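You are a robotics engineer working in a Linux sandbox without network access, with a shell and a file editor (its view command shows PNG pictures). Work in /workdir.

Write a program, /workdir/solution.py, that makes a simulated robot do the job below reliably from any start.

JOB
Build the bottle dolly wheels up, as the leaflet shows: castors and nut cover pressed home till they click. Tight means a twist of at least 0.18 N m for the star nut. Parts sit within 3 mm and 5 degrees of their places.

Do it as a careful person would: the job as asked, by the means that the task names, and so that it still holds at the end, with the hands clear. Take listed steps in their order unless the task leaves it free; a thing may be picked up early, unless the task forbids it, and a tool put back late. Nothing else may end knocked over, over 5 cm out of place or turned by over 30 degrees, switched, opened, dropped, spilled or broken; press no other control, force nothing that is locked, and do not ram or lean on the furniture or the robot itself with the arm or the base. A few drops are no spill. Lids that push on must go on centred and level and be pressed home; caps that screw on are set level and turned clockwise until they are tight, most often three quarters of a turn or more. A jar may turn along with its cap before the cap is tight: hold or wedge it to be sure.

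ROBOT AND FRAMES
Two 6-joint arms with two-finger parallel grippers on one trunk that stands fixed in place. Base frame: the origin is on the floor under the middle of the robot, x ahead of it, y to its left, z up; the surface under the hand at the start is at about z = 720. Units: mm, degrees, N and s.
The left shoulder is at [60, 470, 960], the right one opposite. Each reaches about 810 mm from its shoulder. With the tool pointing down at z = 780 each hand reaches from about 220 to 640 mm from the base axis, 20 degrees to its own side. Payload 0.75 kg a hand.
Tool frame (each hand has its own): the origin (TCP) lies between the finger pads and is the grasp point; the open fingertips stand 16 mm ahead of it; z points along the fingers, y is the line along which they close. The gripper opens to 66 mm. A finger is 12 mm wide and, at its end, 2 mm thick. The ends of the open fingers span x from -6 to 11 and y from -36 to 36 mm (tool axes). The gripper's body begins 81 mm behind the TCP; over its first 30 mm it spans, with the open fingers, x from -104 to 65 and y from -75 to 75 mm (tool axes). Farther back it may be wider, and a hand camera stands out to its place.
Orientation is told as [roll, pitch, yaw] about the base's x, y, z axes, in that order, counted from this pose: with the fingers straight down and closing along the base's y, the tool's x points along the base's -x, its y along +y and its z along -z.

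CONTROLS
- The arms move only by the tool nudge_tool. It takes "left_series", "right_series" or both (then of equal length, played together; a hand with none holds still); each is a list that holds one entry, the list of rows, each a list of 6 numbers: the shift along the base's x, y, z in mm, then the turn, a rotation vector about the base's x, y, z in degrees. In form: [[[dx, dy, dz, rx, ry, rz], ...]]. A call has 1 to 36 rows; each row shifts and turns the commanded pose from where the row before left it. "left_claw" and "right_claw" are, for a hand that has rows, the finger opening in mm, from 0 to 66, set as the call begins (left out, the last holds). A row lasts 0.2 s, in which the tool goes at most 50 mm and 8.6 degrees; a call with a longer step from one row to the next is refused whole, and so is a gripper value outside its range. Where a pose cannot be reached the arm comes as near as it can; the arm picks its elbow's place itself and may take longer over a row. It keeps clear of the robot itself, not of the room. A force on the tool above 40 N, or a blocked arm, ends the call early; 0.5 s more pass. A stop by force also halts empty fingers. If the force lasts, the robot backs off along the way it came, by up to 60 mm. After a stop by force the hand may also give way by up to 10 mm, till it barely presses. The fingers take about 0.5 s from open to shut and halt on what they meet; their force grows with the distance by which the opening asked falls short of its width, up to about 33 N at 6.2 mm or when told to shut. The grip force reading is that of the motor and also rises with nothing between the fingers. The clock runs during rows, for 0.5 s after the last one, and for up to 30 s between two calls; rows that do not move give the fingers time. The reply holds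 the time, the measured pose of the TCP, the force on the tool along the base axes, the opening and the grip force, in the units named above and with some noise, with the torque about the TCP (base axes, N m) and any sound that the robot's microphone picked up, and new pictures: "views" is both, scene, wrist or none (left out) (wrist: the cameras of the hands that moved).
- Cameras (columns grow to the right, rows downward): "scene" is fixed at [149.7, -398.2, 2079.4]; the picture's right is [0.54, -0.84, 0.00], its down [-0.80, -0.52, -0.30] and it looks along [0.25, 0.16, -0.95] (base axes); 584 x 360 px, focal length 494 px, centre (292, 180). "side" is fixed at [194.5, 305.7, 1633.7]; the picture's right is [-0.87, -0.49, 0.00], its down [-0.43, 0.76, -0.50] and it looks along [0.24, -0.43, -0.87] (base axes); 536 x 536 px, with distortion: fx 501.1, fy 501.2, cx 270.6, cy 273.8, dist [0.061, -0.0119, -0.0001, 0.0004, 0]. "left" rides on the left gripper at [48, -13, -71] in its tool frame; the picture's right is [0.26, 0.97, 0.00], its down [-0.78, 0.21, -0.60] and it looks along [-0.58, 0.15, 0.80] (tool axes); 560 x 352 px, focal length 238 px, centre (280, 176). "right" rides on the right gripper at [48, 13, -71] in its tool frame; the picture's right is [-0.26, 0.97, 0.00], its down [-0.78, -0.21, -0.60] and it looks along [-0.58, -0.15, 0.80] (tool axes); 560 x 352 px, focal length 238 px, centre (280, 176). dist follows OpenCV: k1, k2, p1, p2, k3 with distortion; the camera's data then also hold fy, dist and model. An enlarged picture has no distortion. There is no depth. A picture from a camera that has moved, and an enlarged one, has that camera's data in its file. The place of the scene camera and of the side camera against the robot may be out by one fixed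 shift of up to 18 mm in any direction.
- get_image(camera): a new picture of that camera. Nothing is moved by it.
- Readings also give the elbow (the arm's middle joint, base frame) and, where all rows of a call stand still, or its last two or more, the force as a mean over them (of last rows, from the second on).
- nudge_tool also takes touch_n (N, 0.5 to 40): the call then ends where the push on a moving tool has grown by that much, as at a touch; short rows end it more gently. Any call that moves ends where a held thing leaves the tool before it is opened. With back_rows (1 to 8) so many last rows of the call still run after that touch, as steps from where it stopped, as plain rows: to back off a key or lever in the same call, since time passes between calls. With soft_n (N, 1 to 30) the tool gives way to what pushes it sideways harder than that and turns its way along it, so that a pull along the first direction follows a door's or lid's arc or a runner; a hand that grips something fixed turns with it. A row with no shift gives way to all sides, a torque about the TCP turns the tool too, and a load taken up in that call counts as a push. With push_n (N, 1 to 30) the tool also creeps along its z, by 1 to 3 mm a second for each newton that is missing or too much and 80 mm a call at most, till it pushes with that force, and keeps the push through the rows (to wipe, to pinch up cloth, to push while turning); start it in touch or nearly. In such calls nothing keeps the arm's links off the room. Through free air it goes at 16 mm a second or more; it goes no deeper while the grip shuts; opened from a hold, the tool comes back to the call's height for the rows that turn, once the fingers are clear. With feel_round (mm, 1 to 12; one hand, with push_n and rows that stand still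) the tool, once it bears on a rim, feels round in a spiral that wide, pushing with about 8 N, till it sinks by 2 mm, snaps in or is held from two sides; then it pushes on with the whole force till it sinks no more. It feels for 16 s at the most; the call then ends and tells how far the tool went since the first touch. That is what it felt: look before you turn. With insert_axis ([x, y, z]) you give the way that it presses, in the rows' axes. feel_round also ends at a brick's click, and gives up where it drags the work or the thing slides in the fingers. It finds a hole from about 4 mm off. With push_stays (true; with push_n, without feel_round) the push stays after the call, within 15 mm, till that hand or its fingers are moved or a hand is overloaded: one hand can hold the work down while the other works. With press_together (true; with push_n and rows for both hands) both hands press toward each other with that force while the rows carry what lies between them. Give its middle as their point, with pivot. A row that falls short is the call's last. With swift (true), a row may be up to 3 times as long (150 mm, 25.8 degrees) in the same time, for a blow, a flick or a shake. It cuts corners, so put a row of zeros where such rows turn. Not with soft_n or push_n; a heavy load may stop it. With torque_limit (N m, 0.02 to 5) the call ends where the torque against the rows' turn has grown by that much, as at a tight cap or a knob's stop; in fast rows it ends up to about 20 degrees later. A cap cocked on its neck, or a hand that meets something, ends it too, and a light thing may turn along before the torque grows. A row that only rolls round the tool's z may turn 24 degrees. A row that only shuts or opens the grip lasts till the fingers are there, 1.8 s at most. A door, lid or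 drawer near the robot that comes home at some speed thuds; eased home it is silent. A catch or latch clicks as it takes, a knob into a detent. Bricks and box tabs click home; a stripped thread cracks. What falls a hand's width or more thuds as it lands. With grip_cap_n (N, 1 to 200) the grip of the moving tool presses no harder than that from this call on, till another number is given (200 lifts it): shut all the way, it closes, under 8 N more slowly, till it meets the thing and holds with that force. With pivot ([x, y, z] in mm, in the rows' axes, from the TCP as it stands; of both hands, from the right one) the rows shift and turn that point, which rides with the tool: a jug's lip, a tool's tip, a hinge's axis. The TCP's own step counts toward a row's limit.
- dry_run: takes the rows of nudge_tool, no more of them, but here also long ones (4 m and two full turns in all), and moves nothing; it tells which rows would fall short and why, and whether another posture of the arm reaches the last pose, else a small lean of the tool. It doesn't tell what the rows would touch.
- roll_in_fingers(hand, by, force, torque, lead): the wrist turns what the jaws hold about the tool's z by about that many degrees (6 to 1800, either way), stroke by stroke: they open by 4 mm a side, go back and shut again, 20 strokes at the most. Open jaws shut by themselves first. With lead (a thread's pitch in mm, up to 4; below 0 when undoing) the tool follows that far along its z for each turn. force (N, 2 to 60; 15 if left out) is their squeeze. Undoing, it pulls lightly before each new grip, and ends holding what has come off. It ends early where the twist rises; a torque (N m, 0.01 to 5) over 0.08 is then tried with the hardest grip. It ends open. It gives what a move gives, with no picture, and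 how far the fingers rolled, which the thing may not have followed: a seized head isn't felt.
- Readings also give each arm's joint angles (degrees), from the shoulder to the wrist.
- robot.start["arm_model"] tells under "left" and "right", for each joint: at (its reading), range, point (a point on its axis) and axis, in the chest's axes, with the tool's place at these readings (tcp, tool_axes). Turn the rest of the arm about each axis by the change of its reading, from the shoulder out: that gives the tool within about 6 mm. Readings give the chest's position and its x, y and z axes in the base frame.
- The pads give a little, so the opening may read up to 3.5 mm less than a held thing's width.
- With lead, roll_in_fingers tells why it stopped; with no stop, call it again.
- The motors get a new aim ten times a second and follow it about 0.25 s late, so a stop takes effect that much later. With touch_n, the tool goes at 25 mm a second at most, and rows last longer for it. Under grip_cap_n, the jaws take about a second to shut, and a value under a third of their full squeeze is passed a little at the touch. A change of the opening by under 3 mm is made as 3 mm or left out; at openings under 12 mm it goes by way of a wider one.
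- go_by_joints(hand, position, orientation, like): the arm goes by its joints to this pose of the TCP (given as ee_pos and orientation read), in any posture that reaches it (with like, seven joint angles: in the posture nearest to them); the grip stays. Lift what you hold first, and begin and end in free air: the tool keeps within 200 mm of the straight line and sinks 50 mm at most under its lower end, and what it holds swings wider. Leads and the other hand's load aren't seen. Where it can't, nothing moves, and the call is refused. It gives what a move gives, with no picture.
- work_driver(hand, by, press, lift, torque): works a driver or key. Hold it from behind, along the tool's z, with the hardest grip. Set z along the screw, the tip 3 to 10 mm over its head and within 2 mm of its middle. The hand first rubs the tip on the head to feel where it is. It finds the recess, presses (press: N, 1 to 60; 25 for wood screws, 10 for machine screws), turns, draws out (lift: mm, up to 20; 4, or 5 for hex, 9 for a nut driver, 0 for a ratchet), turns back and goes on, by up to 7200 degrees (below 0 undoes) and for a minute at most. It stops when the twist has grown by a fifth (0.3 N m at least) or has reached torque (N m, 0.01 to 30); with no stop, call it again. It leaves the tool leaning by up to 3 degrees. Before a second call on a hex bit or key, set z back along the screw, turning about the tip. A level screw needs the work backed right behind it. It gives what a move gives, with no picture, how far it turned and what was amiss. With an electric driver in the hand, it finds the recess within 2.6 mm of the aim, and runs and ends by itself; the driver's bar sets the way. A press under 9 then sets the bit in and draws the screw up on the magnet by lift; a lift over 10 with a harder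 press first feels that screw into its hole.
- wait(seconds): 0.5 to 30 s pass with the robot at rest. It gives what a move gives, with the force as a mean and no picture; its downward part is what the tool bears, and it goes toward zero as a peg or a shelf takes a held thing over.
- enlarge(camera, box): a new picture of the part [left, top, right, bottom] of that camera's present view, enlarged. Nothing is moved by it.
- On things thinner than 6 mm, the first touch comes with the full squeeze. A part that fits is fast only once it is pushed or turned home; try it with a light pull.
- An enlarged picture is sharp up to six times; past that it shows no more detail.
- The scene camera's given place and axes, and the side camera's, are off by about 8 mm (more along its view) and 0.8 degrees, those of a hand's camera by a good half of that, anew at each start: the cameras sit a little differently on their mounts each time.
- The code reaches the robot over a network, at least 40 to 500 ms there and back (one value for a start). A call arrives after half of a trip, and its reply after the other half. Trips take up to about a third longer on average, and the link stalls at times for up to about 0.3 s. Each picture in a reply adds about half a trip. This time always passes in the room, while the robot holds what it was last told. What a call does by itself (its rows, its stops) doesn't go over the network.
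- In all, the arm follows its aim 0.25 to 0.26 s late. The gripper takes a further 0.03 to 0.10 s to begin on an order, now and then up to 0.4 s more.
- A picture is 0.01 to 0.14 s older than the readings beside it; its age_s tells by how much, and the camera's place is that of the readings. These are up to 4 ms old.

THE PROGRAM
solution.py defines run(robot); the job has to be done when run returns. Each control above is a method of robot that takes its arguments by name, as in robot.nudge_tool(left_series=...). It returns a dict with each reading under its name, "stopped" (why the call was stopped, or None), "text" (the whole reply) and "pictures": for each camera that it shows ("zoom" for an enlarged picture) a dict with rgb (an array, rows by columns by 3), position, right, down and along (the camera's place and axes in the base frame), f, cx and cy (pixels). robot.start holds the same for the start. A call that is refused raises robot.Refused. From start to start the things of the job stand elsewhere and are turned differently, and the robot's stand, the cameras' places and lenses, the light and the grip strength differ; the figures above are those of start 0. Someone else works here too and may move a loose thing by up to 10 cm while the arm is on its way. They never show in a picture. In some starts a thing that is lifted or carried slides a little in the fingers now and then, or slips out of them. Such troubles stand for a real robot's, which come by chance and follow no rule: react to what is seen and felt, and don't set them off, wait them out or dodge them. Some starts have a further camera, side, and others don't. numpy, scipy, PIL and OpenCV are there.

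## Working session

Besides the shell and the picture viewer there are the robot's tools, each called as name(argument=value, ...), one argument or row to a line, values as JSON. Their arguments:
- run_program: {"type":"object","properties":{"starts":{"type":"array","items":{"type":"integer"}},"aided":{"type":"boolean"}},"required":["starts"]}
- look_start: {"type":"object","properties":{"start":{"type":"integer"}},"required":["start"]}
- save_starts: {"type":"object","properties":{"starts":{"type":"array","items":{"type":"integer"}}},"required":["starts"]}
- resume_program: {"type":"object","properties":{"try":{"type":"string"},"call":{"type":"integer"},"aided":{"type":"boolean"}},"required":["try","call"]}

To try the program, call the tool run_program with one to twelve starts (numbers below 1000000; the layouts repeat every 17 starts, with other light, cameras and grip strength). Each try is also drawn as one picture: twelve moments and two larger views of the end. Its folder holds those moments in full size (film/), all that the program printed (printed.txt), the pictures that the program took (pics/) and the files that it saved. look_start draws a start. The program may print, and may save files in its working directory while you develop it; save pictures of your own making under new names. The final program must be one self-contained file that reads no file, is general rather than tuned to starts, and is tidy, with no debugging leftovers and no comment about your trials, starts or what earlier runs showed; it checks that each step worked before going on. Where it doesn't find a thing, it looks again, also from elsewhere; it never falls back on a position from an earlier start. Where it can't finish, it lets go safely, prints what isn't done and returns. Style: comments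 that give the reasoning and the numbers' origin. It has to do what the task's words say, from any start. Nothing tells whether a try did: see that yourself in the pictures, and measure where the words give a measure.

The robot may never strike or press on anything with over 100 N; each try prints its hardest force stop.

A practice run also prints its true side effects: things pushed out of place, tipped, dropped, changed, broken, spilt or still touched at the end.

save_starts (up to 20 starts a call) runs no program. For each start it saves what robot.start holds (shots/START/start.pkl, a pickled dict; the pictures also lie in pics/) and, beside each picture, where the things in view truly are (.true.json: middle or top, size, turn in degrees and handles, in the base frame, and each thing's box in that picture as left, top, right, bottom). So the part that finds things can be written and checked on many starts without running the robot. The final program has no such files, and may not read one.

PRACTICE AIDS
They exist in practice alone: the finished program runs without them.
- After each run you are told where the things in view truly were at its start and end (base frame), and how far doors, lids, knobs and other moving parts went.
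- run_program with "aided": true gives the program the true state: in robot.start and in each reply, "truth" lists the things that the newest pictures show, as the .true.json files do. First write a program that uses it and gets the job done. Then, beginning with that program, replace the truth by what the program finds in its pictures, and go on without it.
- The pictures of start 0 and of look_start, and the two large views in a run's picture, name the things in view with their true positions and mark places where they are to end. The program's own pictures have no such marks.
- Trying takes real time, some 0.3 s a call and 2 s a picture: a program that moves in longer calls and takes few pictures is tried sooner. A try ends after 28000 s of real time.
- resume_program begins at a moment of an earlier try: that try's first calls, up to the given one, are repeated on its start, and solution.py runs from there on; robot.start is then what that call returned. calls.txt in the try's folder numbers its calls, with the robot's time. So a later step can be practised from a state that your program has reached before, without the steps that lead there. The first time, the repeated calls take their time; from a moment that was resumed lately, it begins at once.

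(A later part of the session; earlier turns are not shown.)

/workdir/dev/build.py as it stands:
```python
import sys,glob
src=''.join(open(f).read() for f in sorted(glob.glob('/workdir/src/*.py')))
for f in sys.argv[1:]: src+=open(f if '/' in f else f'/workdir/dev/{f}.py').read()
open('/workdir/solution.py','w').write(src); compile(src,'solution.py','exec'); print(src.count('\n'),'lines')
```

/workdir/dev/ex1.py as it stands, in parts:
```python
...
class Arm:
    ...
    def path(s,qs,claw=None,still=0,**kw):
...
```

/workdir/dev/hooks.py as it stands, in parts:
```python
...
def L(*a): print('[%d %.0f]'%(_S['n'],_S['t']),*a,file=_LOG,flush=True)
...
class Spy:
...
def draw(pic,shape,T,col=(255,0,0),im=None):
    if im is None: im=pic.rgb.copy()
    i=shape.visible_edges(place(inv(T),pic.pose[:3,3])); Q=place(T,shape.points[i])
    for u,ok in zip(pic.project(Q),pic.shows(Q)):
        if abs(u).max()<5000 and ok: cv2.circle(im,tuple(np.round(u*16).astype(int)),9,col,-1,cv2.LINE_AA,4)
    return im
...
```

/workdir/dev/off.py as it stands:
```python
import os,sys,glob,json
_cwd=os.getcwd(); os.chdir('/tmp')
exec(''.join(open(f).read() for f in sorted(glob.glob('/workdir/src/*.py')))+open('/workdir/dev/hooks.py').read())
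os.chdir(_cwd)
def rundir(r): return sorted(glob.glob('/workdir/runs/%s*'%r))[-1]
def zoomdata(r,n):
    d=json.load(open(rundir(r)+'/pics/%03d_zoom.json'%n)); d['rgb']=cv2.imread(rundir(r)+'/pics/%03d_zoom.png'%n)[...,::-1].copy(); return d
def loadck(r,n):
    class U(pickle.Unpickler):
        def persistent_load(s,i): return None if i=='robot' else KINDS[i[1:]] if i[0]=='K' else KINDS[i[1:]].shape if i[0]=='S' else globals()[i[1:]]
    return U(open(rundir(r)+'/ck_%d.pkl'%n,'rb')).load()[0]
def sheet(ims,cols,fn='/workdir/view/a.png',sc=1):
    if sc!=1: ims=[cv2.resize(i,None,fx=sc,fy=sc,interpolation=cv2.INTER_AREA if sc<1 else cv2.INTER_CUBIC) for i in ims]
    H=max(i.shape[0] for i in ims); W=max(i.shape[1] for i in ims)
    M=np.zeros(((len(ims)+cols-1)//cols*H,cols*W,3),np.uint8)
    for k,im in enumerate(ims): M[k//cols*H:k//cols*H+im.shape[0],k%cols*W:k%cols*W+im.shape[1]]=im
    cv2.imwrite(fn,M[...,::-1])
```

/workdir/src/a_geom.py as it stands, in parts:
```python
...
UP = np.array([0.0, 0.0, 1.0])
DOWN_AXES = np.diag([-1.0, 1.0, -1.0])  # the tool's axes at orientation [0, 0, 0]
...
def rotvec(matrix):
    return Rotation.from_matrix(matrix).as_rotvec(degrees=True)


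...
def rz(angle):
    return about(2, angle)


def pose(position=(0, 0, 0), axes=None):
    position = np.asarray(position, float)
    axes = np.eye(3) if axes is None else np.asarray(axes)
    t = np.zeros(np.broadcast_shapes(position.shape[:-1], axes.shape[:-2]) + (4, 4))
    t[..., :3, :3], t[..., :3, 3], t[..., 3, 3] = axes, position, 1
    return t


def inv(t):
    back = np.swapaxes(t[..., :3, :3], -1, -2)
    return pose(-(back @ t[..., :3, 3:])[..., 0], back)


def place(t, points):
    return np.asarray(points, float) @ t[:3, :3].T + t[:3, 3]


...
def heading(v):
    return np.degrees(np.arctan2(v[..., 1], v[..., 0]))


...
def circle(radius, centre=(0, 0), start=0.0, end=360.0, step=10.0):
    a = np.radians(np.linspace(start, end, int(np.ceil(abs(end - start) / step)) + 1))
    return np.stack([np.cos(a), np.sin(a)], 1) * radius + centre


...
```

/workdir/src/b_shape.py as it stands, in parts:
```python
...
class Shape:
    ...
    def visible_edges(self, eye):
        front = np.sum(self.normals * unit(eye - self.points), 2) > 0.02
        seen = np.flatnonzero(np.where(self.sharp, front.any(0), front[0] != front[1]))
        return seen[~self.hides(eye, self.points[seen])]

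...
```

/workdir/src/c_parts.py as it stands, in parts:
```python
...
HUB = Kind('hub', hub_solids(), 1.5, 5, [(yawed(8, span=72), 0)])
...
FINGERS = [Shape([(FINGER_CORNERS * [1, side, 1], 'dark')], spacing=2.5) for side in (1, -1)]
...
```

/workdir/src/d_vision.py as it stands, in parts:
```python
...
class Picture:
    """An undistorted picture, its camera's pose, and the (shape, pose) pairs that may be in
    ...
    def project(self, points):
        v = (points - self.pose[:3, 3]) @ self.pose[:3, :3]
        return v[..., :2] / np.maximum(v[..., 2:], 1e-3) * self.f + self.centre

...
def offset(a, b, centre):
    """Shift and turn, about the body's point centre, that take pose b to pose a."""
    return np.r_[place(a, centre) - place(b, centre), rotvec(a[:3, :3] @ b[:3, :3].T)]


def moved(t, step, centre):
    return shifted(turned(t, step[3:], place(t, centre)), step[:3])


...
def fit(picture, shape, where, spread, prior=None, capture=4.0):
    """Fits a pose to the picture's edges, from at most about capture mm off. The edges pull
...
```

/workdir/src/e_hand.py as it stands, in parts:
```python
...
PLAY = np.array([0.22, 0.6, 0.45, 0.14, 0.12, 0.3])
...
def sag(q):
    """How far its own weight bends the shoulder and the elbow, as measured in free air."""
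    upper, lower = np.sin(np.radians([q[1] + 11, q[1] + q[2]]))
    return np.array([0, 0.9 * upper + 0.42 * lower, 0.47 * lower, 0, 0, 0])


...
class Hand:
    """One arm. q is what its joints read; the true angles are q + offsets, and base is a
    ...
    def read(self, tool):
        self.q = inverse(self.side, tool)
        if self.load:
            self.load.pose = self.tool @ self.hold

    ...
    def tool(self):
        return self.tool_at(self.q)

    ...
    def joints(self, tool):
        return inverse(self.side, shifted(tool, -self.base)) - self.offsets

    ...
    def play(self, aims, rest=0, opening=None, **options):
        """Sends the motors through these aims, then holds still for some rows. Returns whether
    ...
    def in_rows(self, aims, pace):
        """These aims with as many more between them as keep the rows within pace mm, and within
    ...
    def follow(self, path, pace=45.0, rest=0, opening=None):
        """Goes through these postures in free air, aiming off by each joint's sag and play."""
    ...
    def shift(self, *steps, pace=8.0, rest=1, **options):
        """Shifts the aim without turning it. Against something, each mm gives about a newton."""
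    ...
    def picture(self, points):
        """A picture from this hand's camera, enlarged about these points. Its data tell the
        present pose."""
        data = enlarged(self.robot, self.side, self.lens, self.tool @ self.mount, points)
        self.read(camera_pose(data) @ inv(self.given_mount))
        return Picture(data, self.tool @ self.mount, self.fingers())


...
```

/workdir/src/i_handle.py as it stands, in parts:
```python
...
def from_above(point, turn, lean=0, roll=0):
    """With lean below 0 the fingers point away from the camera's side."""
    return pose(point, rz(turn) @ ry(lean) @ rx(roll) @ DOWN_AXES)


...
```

View /workdir/view/a.png

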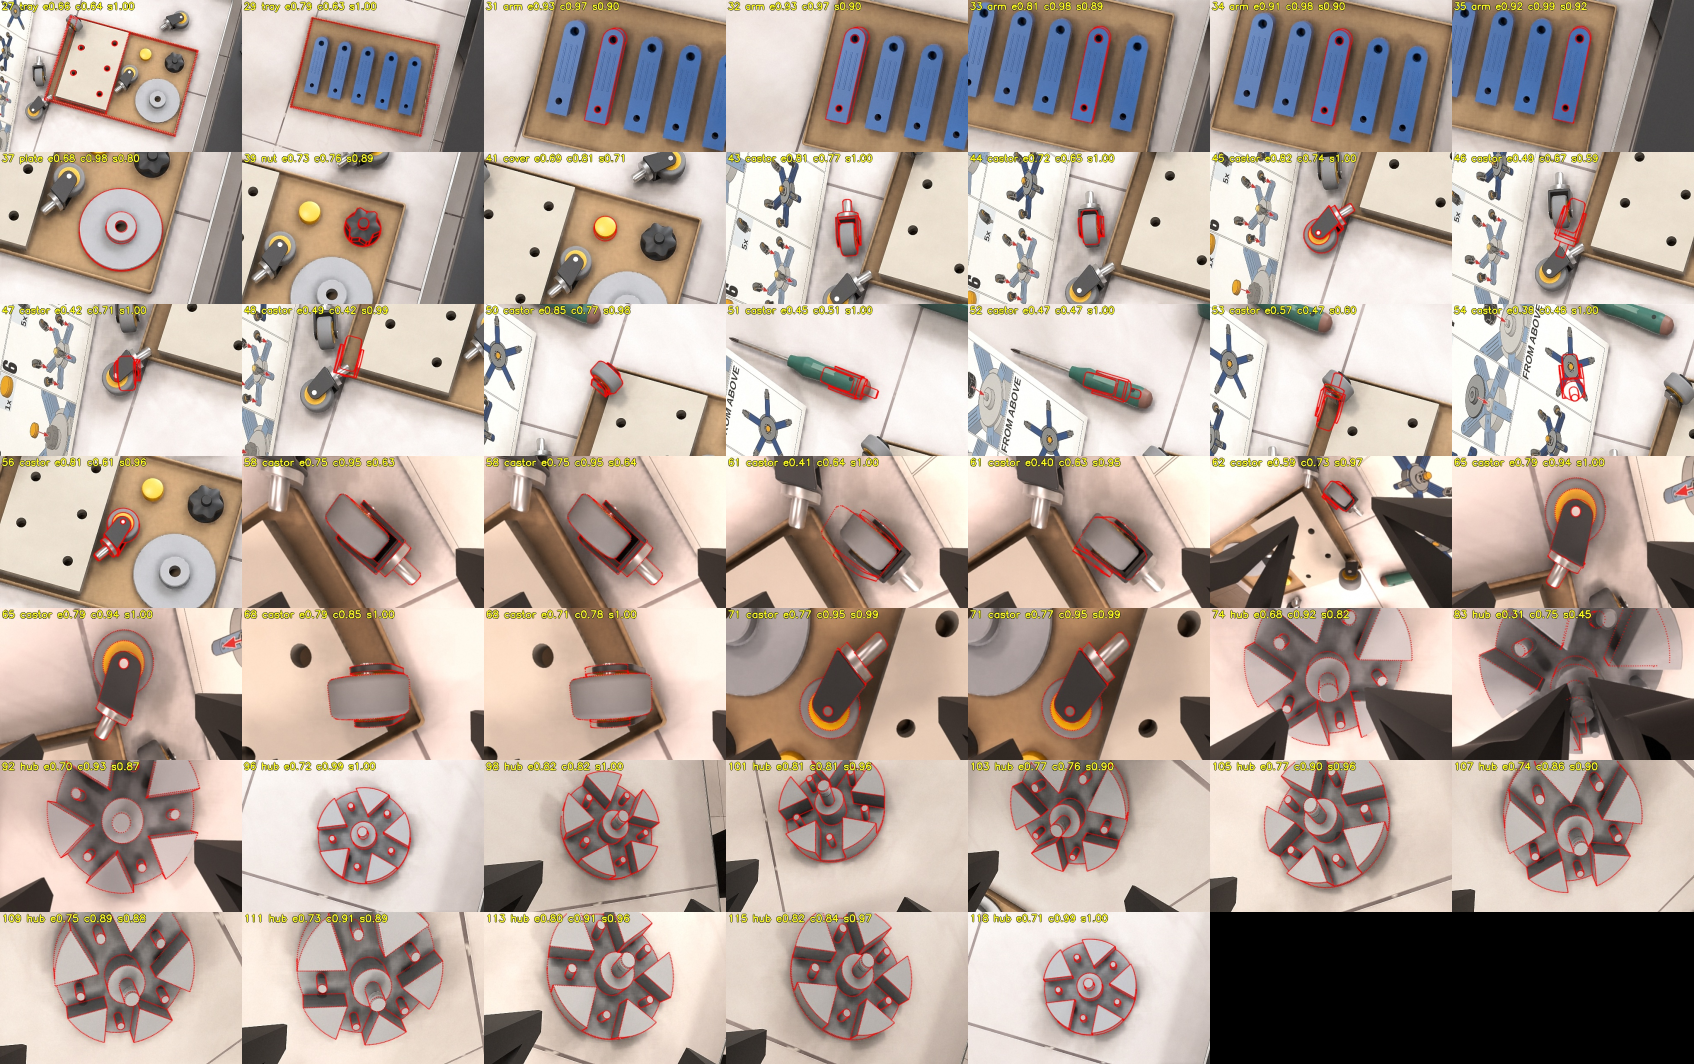

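```bash
cd /workdir; R=$(ls -d runs/* | tail -1); awk -F'[][ ]' '$2>=73 && $2<=93' $R/dev.log | cut -c1-190
```

```text
[73 88]    nudge r 10 [ -3.8 297.   -2.4  -8.5  -6.3   7.8] {'right_claw': 40.0} -> [399.1, -52.2, 819.8] F [-4.1, -5.5, 1.2] M [0.05, -0.02, 0.08] w 40.0 
[74 88] fit#45 hub e0.68 c0.92 s0.82 [401.7 -59.2 744.1] yaw 23.1 tilt 0.3 px/mm 3.0
[75 89]    nudge r 2 [  3.2  -2.6 -26.6  -0.2   0.2  -0.5]  -> [403.0, -53.4, 795.6] F [-0.8, -1.4, 1.5] M [-0.03, 0.07, 0.04] w 40.0 
[76 91]    nudge r 6 [-0.6  6.4 -0.8  0.8 -0.5  0.7]  -> [405.5, -50.7, 792.3] F [-3.7, -5.6, 1.9] M [0.0, 0.04, 0.0] w 40.0 
[77 92]    nudge r 6 [-2.2 -1.8 -1.1  0.   0.   0. ]  -> [403.5, -51.4, 791.2] F [-4.8, -5.5, 1.2] M [0.01, 0.04, 0.06] w 40.0 
[78 94]    nudge r 5 [ -0.1  -1.  -26.    0.    0.    0. ]  -> [404.7, -49.8, 767.2] F [-0.5, -0.9, 2.1] M [0.0, 0.06, 0.02] w 40.0 
[79 95]    nudge r 2 [ 0.   0.  -1.9  0.   0.   0. ]  -> [405.3, -49.0, 766.9] F [-0.9, -0.6, 1.8] M [0.0, 0.06, 0.0] w 40.0 
[80 96]    nudge r 1 [0. 0. 0. 0. 0. 0.] {'right_claw': 0.0} -> [405.5, -49.1, 765.8] F [1.4, 0.6, 5.6] M [-0.27, 0.39, 0.05] w 12.5 
[81 97]    nudge r 3 [ 5.8  4.2  7.1  1.  -0.7  0.2]  -> [406.6, -47.9, 767.9] F [-4.2, -5.9, -0.3] M [0.06, -0.06, -0.01] w 12.8 
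[82 99]    nudge r 6 [ 2.8  3.3 40.3  0.8 -0.7 -0. ]  -> [406.4, -47.8, 791.5] F [0.5, 1.1, -4.0] M [0.03, 0.0, 0.0] w 12.8 
[83 99] fit#46 hub e0.31 c0.75 s0.45 [403.3 -56.9 763.3] yaw 23.9 tilt 1.2 px/mm 3.3
[84 100]    nudge r 1 [-36.1  13.2   2.5   0.1   0.4  -0.1]  -> [373.1, -31.3, 799.0] F [4.1, 8.2, -3.6] M [-0.08, -0.03, 0.07] w 12.8 
[85 101]    nudge r 4 [ -0.3  -6.4 -36.3  -1.    1.   -0.6]  -> [374.4, -33.9, 780.7] F [-0.5, -0.7, 0.1] M [0.01, -0.03, 0.02] w 12.8 
[86 103]    nudge r 6 [-1.9  4.6 -4.9  0.  -0.   0.7]  -> [373.0, -35.3, 771.1] F [-4.0, -4.7, -1.0] M [-0.06, 0.0, 0.04] w 12.8 
[87 104]    nudge r 4 [ 0.  0. -7.  0.  0.  0.]  -> [374.2, -34.2, 766.9] F [-2.0, -3.8, 2.0] M [-0.2, 0.12, 0.02] w 12.8 
[88 105]    nudge r 2 [ 1.8 -1.6  5.3  0.3  0.1 -0.3]  -> [374.1, -34.1, 766.8] F [1.3, 2.1, 0.8] M [-0.28, 0.12, 0.02] w 12.8 
[89 106]    nudge r 1 [0. 0. 0. 0. 0. 0.] {'right_claw': 28.5} -> [374.4, -34.0, 766.8] F [1.4, 1.8, 0.3] M [-0.03, 0.06, 0.0] w 28.7 
[90 108]    nudge r 5 [ 1.4  0.7 52.8  0.8 -0.6 -0.1]  -> [372.7, -35.0, 807.9] F [-0.1, 0.6, -3.7] M [0.03, -0.01, -0.03] w 28.7 
[91 109]    nudge r 4 [  7.8 -28.   36.5   8.    8.   -7.7] {'right_claw': 66.0} -> [384.5, -58.7, 850.5] F [5.3, 5.3, -1.0] M [-0.07, 0.02, -0.04] w 65.8 
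[92 109] fit#47 hub e0.70 c0.93 s0.87 [374.5 -41.3 744.2] yaw 22.4 tilt 0.2 px/mm 2.8
[93 109] site_hub 109.3 27s
[93 109] CHECKPOINT site_hub 93
```

```bash
cd /workdir; cat >> dev/off.py <<'E'
def cams(r):
    out={}
    with open(rundir(r)+'/cams.pkl','rb') as f:
        while True:
            try: n,z,c,fi=pickle.load(f); out[n]=(z,c,fi)
            except EOFError: return out
def pic_of(r,n):
    C=cams(r); z,c,fi=C[n]; z-=min(v[0] for v in C.values())-1; F=sorted(glob.glob(rundir(r)+'/pics/*_zoom.json'),key=lambda f:int(os.path.basename(f).split('_')[0]))
    f=F[len(F)-len(C)+z-1]
    return Picture(zoomdata(r,int(os.path.basename(f).split('_')[0])),c,[(FINGERS[k],w) for k,w in fi])
def wire(pic,shape,T,im,col=(0,255,0)):
    for u in pic.project(place(T,shape.points[shape.visible_edges(place(inv(T),pic.pose[:3,3]))])):
        if abs(u).max()<5000: cv2.circle(im,tuple(np.round(u*16).astype(int)),12,col,-1,cv2.LINE_AA,4)
    return im
E
cat > dev/t7.py <<'E'
exec(open('/workdir/dev/off.py').read())
ims=[]
for n in (74,83,62,105):
    pic=pic_of('013',n); im=(255*(pic.rgb/255.)**0.6).astype(np.uint8)
    for s,w in pic.blockers: wire(pic,s,w,im)
    ims.append(im)
sheet(ims,2,sc=1.5)
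E
python3 dev/t7.py
```

```text
(no output)
```

View /workdir/view/a.png

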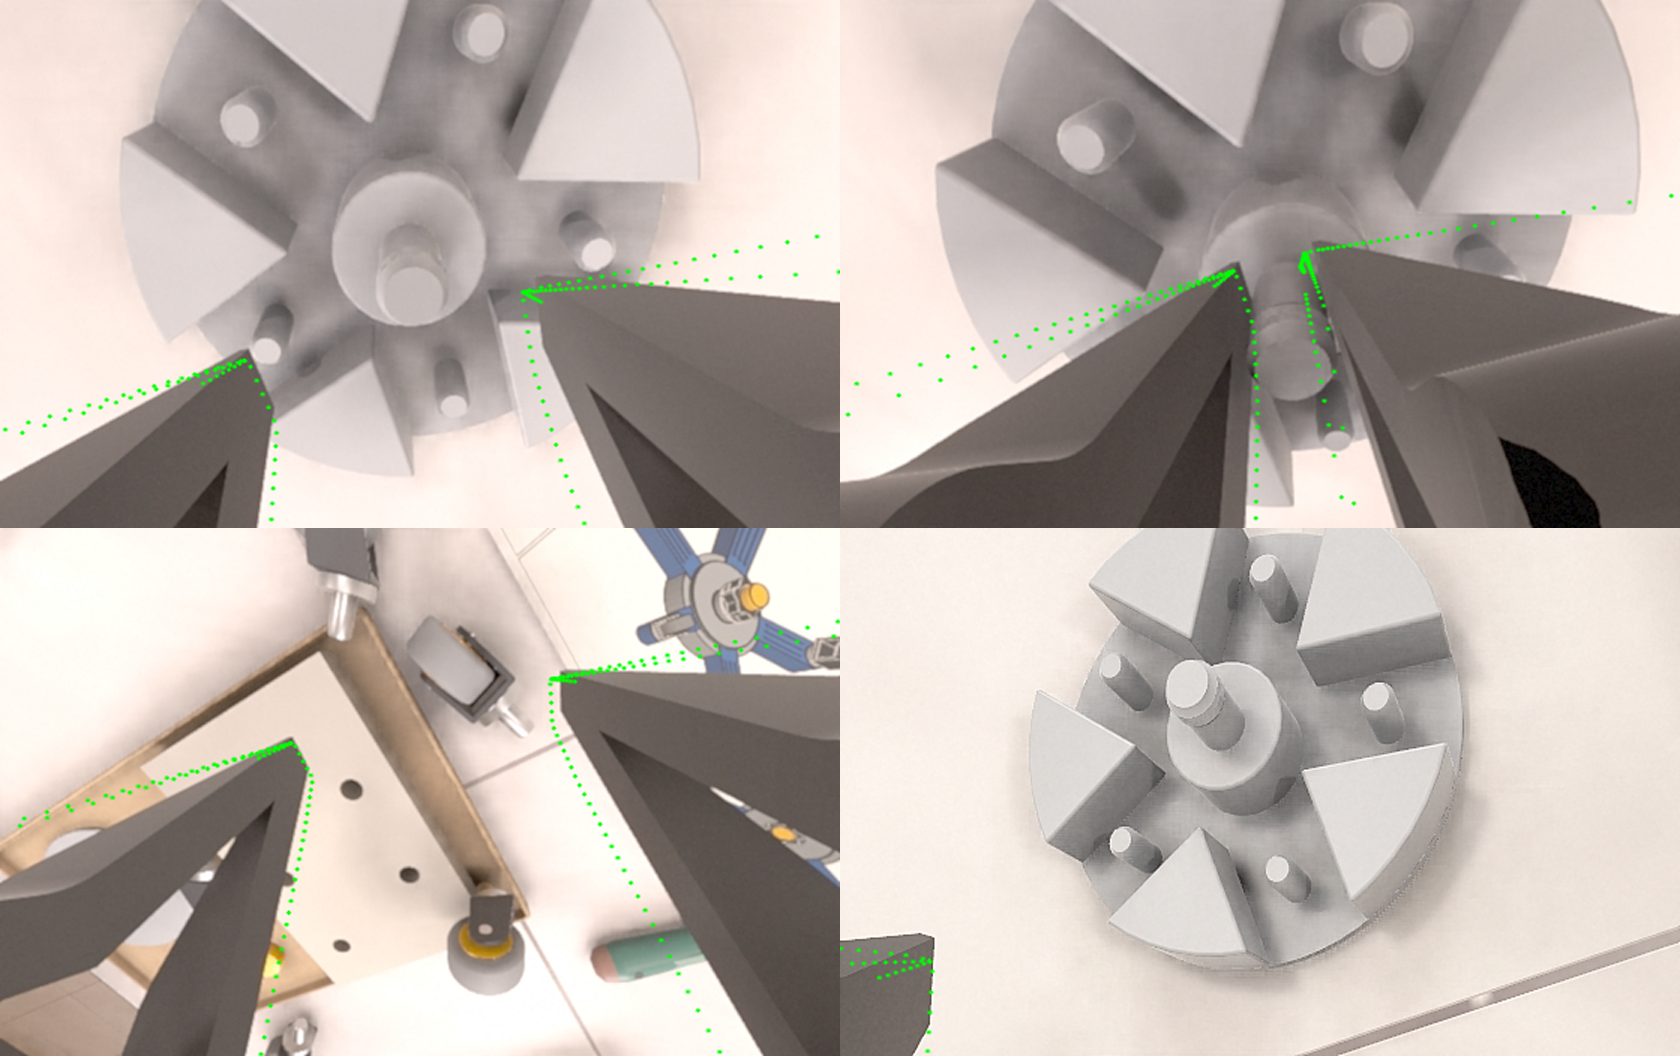

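```bash
cd /workdir; cat > dev/t7.py <<'E'
exec(open('/workdir/dev/off.py').read())
b=loadck('013',93); pic=pic_of('013',83); tool=pic.pose@inv(b.right.mount); print(tool[:3,3],rotvec(tool[:3,:3]@DOWN_AXES))
T0=pose([401.7,-59.2,718.6+24.7],rz(23.1)); rng=np.random.default_rng(0); R=[]
for k in range(40):
    s=fit(pic,HUB.shape,moved(T0,rng.normal(size=6)*[2,2,2,3,3,2],np.array([0,0,45.])),(9,)*6,capture=5); R.append(s)
R.sort(key=lambda s:-s.score)
for s in R[:4]: print('%.2f %.2f'%(s.edges,s.seen),offset(s.pose,T0,np.array([0,0,45.])),place(inv(tool)@s.pose,[0,0,45]),rotvec((inv(tool)@s.pose)[:3,:3]@DOWN_AXES@rz(-heading((DOWN_AXES@(inv(tool)@s.pose)[:3,:3])[:,0]))),(inv(tool)@s.pose)[:3,2]*57.3)
print([round(s.edges,2) for s in R])
sheet([draw(pic,HUB.shape,R[0].pose)],1,sc=2)
E
python3 dev/t7.py
```

```text
[403.96 -53.95 789.82] [  0.86  -0.15 -51.45]
0.67 0.42 [ 4.92  4.34  0.67  0.05  0.05 -0.4 ] [-2.37  1.5   0.85] [   0.51    1.   -148.3 ] [  0.16   0.82 -57.29]
0.67 0.42 [ 4.92  4.34  0.67  0.05  0.05 -0.4 ] [-2.38  1.5   0.85] [   0.51    1.   -148.3 ] [  0.16   0.82 -57.29]
0.67 0.42 [ 4.92  4.34  0.67  0.05  0.05 -0.4 ] [-2.38  1.5   0.85] [   0.51    0.99 -148.3 ] [  0.16   0.81 -57.29]
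0.67 0.42 [ 4.92  4.34  0.67  0.05  0.05 -0.4 ] [-2.37  1.5   0.85] [   0.51    1.   -148.3 ] [  0.16   0.82 -57.29]
[np.float64(0.67), np.float64(0.67), np.float64(0.67), np.float64(0.67), np.float64(0.67), np.float64(0.67), np.float64(0.67), np.float64(0.67), np.float64(0.67), np.float64(0.67), np.float64(0.67), np.float64(0.67), np.float64(0.67), np.float64(0.67), np.float64(0.67), np.float64(0.67), np.float64(0.67), np.float64(0.67), np.float64(0.66), np.float64(0.38), np.float64(0.37), np.float64(0.31), np.float64(0.27), np.float64(0.26), np.float64(0.27), np.float64(0.27), np.float64(0.28), np.float64(0.27), np.float64(0.24), np.float64(0.25), np.float64(0.24), np.float64(0.23), np.float64(0.21), np.float64(0.22), np.float64(0.2), np.float64(0.21), np.float64(0.2), np.float64(0.19), np.float64(0.18), np.float64(0.19)]
```

```bash
cd /workdir; cat > dev/m2.py <<'E'

def run(robot):
    robot=Spy(robot); h=Hand(robot,'right'); pt=np.array([[400,-100,720.]])
    def e(tag):
        h.picture(pt); L('E',tag,(h.aim+sag(h.q)-h.q).round(2),h.tool[:3,3].round(2))
    T=from_above((400,-80,900),230); q0=h.joints(T); h.follow([q0-2]); h.follow([q0]); e('start')
    for k in range(10):
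        h.play([h.aim+0.17*np.array([1,1,-1,1,-1,1])*(1 if k else 8)],2); e('slide')
    for lead in ([1,1,-1,0,-1,0],[0,1,0,0,-1,0],[-1,1,1,0,-1,0]):
        for pace in (8,2):
            lead=np.array(lead); h.play(h.in_rows([q0-sag(q0)-lead*2],30),1); h.play([q0-sag(q0)+lead*PLAY*k for k in(-1,0,1)],2); e('lead %s'%lead)
            h.play([],5); e('  rest')
            h.shift(-26*UP,pace=pace); e('  down %d'%pace)
            h.play([],5); e('  rest')
E
python3 dev/build.py hooks m2
```

```text
1550 lines
```

run_program(
  starts=[14],
  aided=true,
)

```text
start 14: the program ran to its end; ended at 72 s after 77 calls; force stops 0; side effects: none; picture: runs/014_start14/film.png
truly, at the start (base frame, mm): dolly hub middle [434.0, 57.0, 745.0], turned 112.0 degrees; dolly arm middle [340.0, 331.0, 736.0], turned -95.0 degrees; dolly arm middle [395.0, 326.0, 736.0], turned -95.0 degrees; dolly arm middle [451.0, 321.0, 736.0], turned -95.0 degrees; dolly arm middle [507.0, 316.0, 736.0], turned -95.0 degrees; dolly arm middle [563.0, 311.0, 736.0], turned -95.0 degrees; clamp plate middle [379.0, -236.0, 731.0], turned -91.0 degrees; star nut middle [343.0, -336.0, 734.0], turned -91.0 degrees; nut cover middle [430.0, -352.0, 729.0], turned 141.0 degrees; castor middle [492.0, -216.0, 755.0], turned -1.0 degrees; castor middle [491.0, -278.0, 755.0], turned -1.0 degrees; castor middle [490.0, -340.0, 755.0], turned -1.0 degrees; castor middle [562.0, -248.0, 755.0], turned -1.0 degrees; castor middle [561.0, -310.0, 755.0], turned -1.0 degrees; first castor wheel middle [500.0, -216.0, 778.0], turned to 0.0 degrees (shut 0.0, open 360.0); second castor wheel middle [499.0, -278.0, 778.0], turned to 0.0 degrees (shut 0.0, open 360.0)
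truly, at the end (base frame, mm): dolly hub middle [434.0, 57.0, 745.0], turned 112.0 degrees; dolly arm middle [340.0, 331.0, 736.0], turned -95.0 degrees; dolly arm middle [395.0, 326.0, 736.0], turned -95.0 degrees; dolly arm middle [451.0, 321.0, 736.0], turned -95.0 degrees; dolly arm middle [507.0, 316.0, 736.0], turned -95.0 degrees; dolly arm middle [563.0, 311.0, 736.0], turned -95.0 degrees; clamp plate middle [379.0, -236.0, 731.0], turned -91.0 degrees; star nut middle [343.0, -336.0, 734.0], turned -91.0 degrees; nut cover middle [430.0, -352.0, 729.0], turned 141.0 degrees; castor middle [492.0, -216.0, 755.0], turned -1.0 degrees; castor middle [491.0, -278.0, 755.0], turned -1.0 degrees; castor middle [490.0, -340.0, 755.0], turned -1.0 degrees; castor middle [562.0, -248.0, 755.0], turned -1.0 degrees; castor middle [561.0, -310.0, 755.0], turned -1.0 degrees; first castor wheel middle [500.0, -216.0, 778.0], turned to 0.0 degrees (shut 0.0, open 360.0); second castor wheel middle [499.0, -278.0, 778.0], turned to 0.0 degrees (shut 0.0, open 360.0)
truly, parts that move: first castor wheel turns from 0 (shut) to 360 (open) degrees: 0 at the start, 0 to 0 on the way, 0 at the end; second castor wheel turns from 0 (shut) to 360 (open) degrees: 0 at the start, 0 to 0 on the way, 0 at the end
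```

```bash
cd /workdir; R=$(ls -d runs/* | tail -1); grep '] E' $R/dev.log | cut -c1-190
```

```text
[3 5] E start [0.54 0.75 0.67 0.1  0.04 0.67] [426.75 -85.45 923.45]
[5 6] E slide [ 0.86  1.1  -0.8  -0.36  0.42  2.  ] [418.48 -71.19 913.85]
[7 7] E slide [ 1.03  1.25 -0.95 -0.2   0.25  2.17] [418.49 -71.08 913.84]
[9 8] E slide [ 1.04  1.03 -0.81 -0.03  0.07  2.35] [418.06 -69.37 911.82]
[11 10] E slide [ 1.19  1.19 -0.96 -0.38  0.29  2.48] [417.56 -66.97 911.91]
[13 11] E slide [ 1.25  1.14 -1.02 -0.21  0.14  2.5 ] [417.06 -66.03 910.48]
[15 12] E slide [ 1.41  1.24 -1.15 -0.55  0.31  2.75] [416.65 -63.87 910.24]
[17 13] E slide [ 1.39  0.9  -0.61 -0.39  0.04  2.92] [416.8  -60.91 909.18]
[19 15] E slide [ 1.56  1.04 -0.72 -0.73  0.29  3.13] [416.68 -58.49 909.45]
[21 16] E slide [ 1.5   0.95 -0.64 -0.55  0.05  3.31] [415.51 -56.61 908.31]
[23 17] E slide [ 1.63  1.12 -0.85 -0.91  0.35  3.5 ] [414.86 -54.12 908.31]
[26 20] E lead [ 1  1 -1  0 -1  0] [-0.12 -1.92  3.43 -2.47  4.    3.8 ] [410.66 -50.28 897.66]
[28 22] E   rest [-0.14 -1.94  3.5  -2.47  4.    3.8 ] [410.7  -49.94 897.83]
[30 23] E   down 8 [-0.19 -1.81  4.49 -2.5   3.86  3.82] [413.22 -46.51 878.13]
[32 25] E   rest [-0.21 -1.86  4.52 -2.5   3.79  3.8 ] [412.94 -46.5  877.79]
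[35 28] E lead [ 1  1 -1  0 -1  0] [-0.07 -2.03  3.58 -2.63  3.92  3.98] [410.83 -50.05 897.42]
[37 30] E   rest [-0.09 -2.05  3.64 -2.63  3.92  3.98] [410.88 -49.71 897.58]
[39 33] E   down 2 [-0.18 -1.86  4.31 -2.68  3.93  4.12] [412.34 -46.69 876.67]
[41 35] E   rest [-0.2  -1.89  4.27 -2.68  3.93  4.13] [412.09 -46.76 876.21]
[44 38] E lead [ 0  1  0  0 -1  0] [-0.42 -1.75  3.4  -2.62  4.63  4.14] [409.88 -49.37 896.85]
[46 40] E   rest [-0.43 -1.78  3.41 -2.61  4.64  4.14] [409.88 -49.29 896.65]
[48 42] E   down 8 [-0.43 -1.46  3.8  -2.63  4.54  4.12] [411.15 -47.99 875.51]
[50 43] E   rest [-0.44 -1.46  3.71 -2.61  4.56  4.12] [410.92 -48.28 875.06]
[53 46] E lead [ 0  1  0  0 -1  0] [-0.45 -1.66  3.68 -2.58  4.52  4.12] [410.36 -48.46 899.25]
[55 48] E   rest [-0.46 -1.68  3.66 -2.57  4.53  4.12] [410.24 -48.5  898.97]
[57 52] E   down 2 [-0.48 -1.96  4.49 -2.58  3.89  4.09] [411.11 -47.51 874.23]
[59 53] E   rest [-0.48 -1.95  4.39 -2.6   3.89  4.11] [410.74 -47.8  873.8 ]
[62 56] E lead [-1  1  1  0 -1  0] [-0.97 -2.1   4.32 -2.54  4.1   4.18] [407.59 -47.59 895.92]
[64 58] E   rest [-0.95 -2.12  4.29 -2.54  4.09  4.18] [407.63 -47.83 895.56]
[66 60] E   down 8 [-0.85 -1.89  4.24 -2.59  4.16  4.26] [408.56 -48.26 871.18]
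[68 62] E   rest [-0.83 -1.91  4.2  -2.6   4.15  4.26] [408.49 -48.52 870.73]
[71 65] E lead [-1  1  1  0 -1  0] [-0.83 -2.04  4.68 -2.71  3.95  4.22] [408.91 -47.1  898.45]
[73 66] E   rest [-0.81 -2.06  4.63 -2.7   3.96  4.23] [408.95 -47.48 897.91]
[75 70] E   down 2 [-0.79 -1.68  3.87 -2.76  4.41  4.39] [408.19 -48.75 871.25]
[77 72] E   rest [-0.77 -1.69  3.8  -2.77  4.42  4.41] [408.13 -49.11 870.8 ]
```

```bash
cd /workdir; sed -i 's/(400,-80,900),230)/(400,-80,900),40)/' dev/m2.py; python3 dev/build.py hooks m2
```

```text
1550 lines
```

run_program(
  starts=[14],
  aided=true,
)

```text
start 14: the program ran to its end; ended at 71 s after 77 calls; force stops 0; side effects: none; picture: runs/015_start14/film.png
truly, at the start (base frame, mm): dolly hub middle [434.0, 57.0, 745.0], turned 112.0 degrees; dolly arm middle [340.0, 331.0, 736.0], turned -95.0 degrees; dolly arm middle [395.0, 326.0, 736.0], turned -95.0 degrees; dolly arm middle [451.0, 321.0, 736.0], turned -95.0 degrees; dolly arm middle [507.0, 316.0, 736.0], turned -95.0 degrees; dolly arm middle [563.0, 311.0, 736.0], turned -95.0 degrees; clamp plate middle [379.0, -236.0, 731.0], turned -91.0 degrees; star nut middle [343.0, -336.0, 734.0], turned -91.0 degrees; nut cover middle [430.0, -352.0, 729.0], turned 141.0 degrees; castor middle [492.0, -216.0, 755.0], turned -1.0 degrees; castor middle [491.0, -278.0, 755.0], turned -1.0 degrees; castor middle [490.0, -340.0, 755.0], turned -1.0 degrees; castor middle [562.0, -248.0, 755.0], turned -1.0 degrees; castor middle [561.0, -310.0, 755.0], turned -1.0 degrees; first castor wheel middle [500.0, -216.0, 778.0], turned to 0.0 degrees (shut 0.0, open 360.0); second castor wheel middle [499.0, -278.0, 778.0], turned to 0.0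 degrees (shut 0.0, open 360.0)
truly, at the end (base frame, mm): dolly hub middle [434.0, 57.0, 745.0], turned 112.0 degrees; dolly arm middle [340.0, 331.0, 736.0], turned -95.0 degrees; dolly arm middle [395.0, 326.0, 736.0], turned -95.0 degrees; dolly arm middle [451.0, 321.0, 736.0], turned -95.0 degrees; dolly arm middle [507.0, 316.0, 736.0], turned -95.0 degrees; dolly arm middle [563.0, 311.0, 736.0], turned -95.0 degrees; clamp plate middle [379.0, -236.0, 731.0], turned -91.0 degrees; star nut middle [343.0, -336.0, 734.0], turned -91.0 degrees; nut cover middle [430.0, -352.0, 729.0], turned 141.0 degrees; castor middle [492.0, -216.0, 755.0], turned -1.0 degrees; castor middle [491.0, -278.0, 755.0], turned -1.0 degrees; castor middle [490.0, -340.0, 755.0], turned -1.0 degrees; castor middle [562.0, -248.0, 755.0], turned -1.0 degrees; castor middle [561.0, -310.0, 755.0], turned -1.0 degrees; first castor wheel middle [500.0, -216.0, 778.0], turned to 0.0 degrees (shut 0.0, open 360.0); second castor wheel middle [499.0, -278.0, 778.0], turned to 0.0 degrees (shut 0.0, open 360.0)
truly, parts that move: first castor wheel turns from 0 (shut) to 360 (open) degrees: 0 at the start, 0 to 0 on the way, 0 at the end; second castor wheel turns from 0 (shut) to 360 (open) degrees: 0 at the start, 0 to 0 on the way, 0 at the end
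```

```bash
cd /workdir; R=$(ls -d runs/* | tail -1); grep '] E' $R/dev.log | cut -c1-190
```

```text
[3 3] E start [ 0.26  0.55  0.28  0.05 -0.07  0.32] [401.59 -79.34 903.35]
[5 4] E slide [ 0.05  1.05 -1.25  0.28  0.74  0.17] [391.51 -63.17 894.67]
[7 5] E slide [ 0.14  0.86 -1.43  0.13  0.69  0.13] [390.11 -62.02 891.37]
[9 6] E slide [ 0.16  0.63 -1.06  0.31  0.39  0.19] [390.09 -59.99 890.48]
[11 8] E slide [ 0.33  0.44 -0.84  0.17  0.11  0.34] [389.88 -58.5  889.11]
[13 9] E slide [ 0.25  0.55 -1.04 -0.    0.47  0.17] [388.27 -55.06 888.55]
[15 10] E slide [ 0.22  0.46 -0.82  0.17  0.23  0.07] [387.63 -52.97 888.09]
[17 12] E slide [ 0.36  0.57 -0.86 -0.02  0.42  0.16] [387.59 -50.6  888.33]
[19 13] E slide [ 0.28  0.36 -0.6   0.15  0.23  0.12] [386.67 -48.05 886.93]
[21 14] E slide [ 0.25  0.29 -0.38  0.31 -0.05  0.08] [385.88 -46.02 886.64]
[23 16] E slide [ 0.38  0.48 -0.54  0.09  0.17  0.18] [385.51 -43.83 887.07]
[26 19] E lead [ 1  1 -1  0 -1  0] [ 0.37  0.58 -0.81  0.01  0.16 -0.22] [400.56 -81.45 897.97]
[28 21] E   rest [ 0.35  0.56 -0.75  0.    0.17 -0.21] [400.58 -81.08 898.11]
[30 22] E   down 8 [ 0.35  0.54  0.34 -0.01  0.05 -0.19] [403.43 -77.78 877.46]
[32 24] E   rest [ 0.32  0.51  0.29 -0.02  0.05 -0.2 ] [403.06 -77.83 877.  ]
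[35 27] E lead [ 1  1 -1  0 -1  0] [ 0.22  0.55 -0.8   0.06  0.11 -0.22] [399.59 -80.84 897.73]
[37 29] E   rest [ 0.21  0.52 -0.72  0.07  0.11 -0.22] [399.73 -80.49 897.87]
[39 32] E   down 2 [ 0.17  0.52  0.19  0.09  0.18 -0.25] [402.23 -77.17 876.56]
[41 34] E   rest [ 0.15  0.52  0.11  0.09  0.19 -0.25] [401.87 -77.33 876.1 ]
[44 37] E lead [ 0  1  0  0 -1  0] [-0.09  0.67 -0.77  0.08  0.68 -0.23] [399.1  -80.24 896.75]
[46 39] E   rest [-0.09  0.66 -0.78  0.08  0.69 -0.23] [399.08 -80.25 896.54]
[48 40] E   down 8 [-0.1   0.63 -0.01  0.03  0.28 -0.24] [400.12 -78.7  874.3 ]
[50 42] E   rest [-0.06  0.6  -0.14  0.04  0.33 -0.23] [400.04 -79.33 873.31]
[53 45] E lead [ 0  1  0  0 -1  0] [-0.1   0.5  -0.72  0.08  0.37 -0.23] [398.34 -80.93 895.42]
[55 47] E   rest [-0.1   0.48 -0.69  0.09  0.38 -0.23] [398.47 -80.8  895.44]
[57 51] E   down 2 [-0.09  0.58 -0.11  0.05  0.33 -0.22] [399.95 -79.1  873.32]
[59 52] E   rest [-0.09  0.54 -0.15  0.05  0.33 -0.22] [399.78 -79.26 872.76]
[62 56] E lead [-1  1  1  0 -1  0] [-0.47  0.42 -0.1  -0.02  0.53 -0.05] [397.95 -78.88 895.58]
[64 57] E   rest [-0.45  0.39 -0.09 -0.02  0.5  -0.05] [398.01 -79.04 895.34]
[66 59] E   down 8 [-0.34  0.36  0.12 -0.02  0.45 -0.06] [398.95 -79.41 870.14]
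[68 61] E   rest [-0.32  0.33  0.08 -0.03  0.45 -0.06] [398.9  -79.68 869.68]
[71 64] E lead [-1  1  1  0 -1  0] [-0.44  0.49  0.18  0.03  0.35 -0.19] [398.79 -78.59 897.63]
[73 66] E   rest [-0.42  0.46  0.14  0.04  0.35 -0.2 ] [398.74 -78.87 897.18]
[75 69] E   down 2 [-0.37  0.67 -0.53  0.05  0.78 -0.2 ] [397.85 -80.65 869.76]
[77 71] E   rest [-0.36  0.64 -0.57  0.05  0.77 -0.2 ] [397.8  -80.92 869.3 ]
```

```bash
cd /workdir; ls; wc -l src/*.py dev/*.py
```

```text
cams.pkl
dev
pics
runs
shots
solution.py
src
start0
view
   114 src/a_geom.py
   138 src/b_shape.py
   137 src/c_parts.py
   238 src/d_vision.py
   242 src/e_hand.py
   106 src/f_bench.py
   177 src/g_look.py
   113 src/h_calibrate.py
   140 src/i_handle.py
    62 src/j_job.py
    29 dev/base0.py
     4 dev/build.py
    63 dev/ex1.py
   117 dev/fit0.py
     8 dev/fits.py
    69 dev/hooks.py
    41 dev/kin0.py
     9 dev/logmont.py
    18 dev/m1.py
    14 dev/m2.py
    14 dev/mont.py
    31 dev/off.py
    20 dev/plan.py
     6 dev/sub.py
    18 dev/t1.py
    11 dev/t2.py
    29 dev/t3.py
     8 dev/t4.py
    16 dev/t5.py
    28 dev/t6.py
     9 dev/t7.py
    46 dev/v0.py
  2075 total
```

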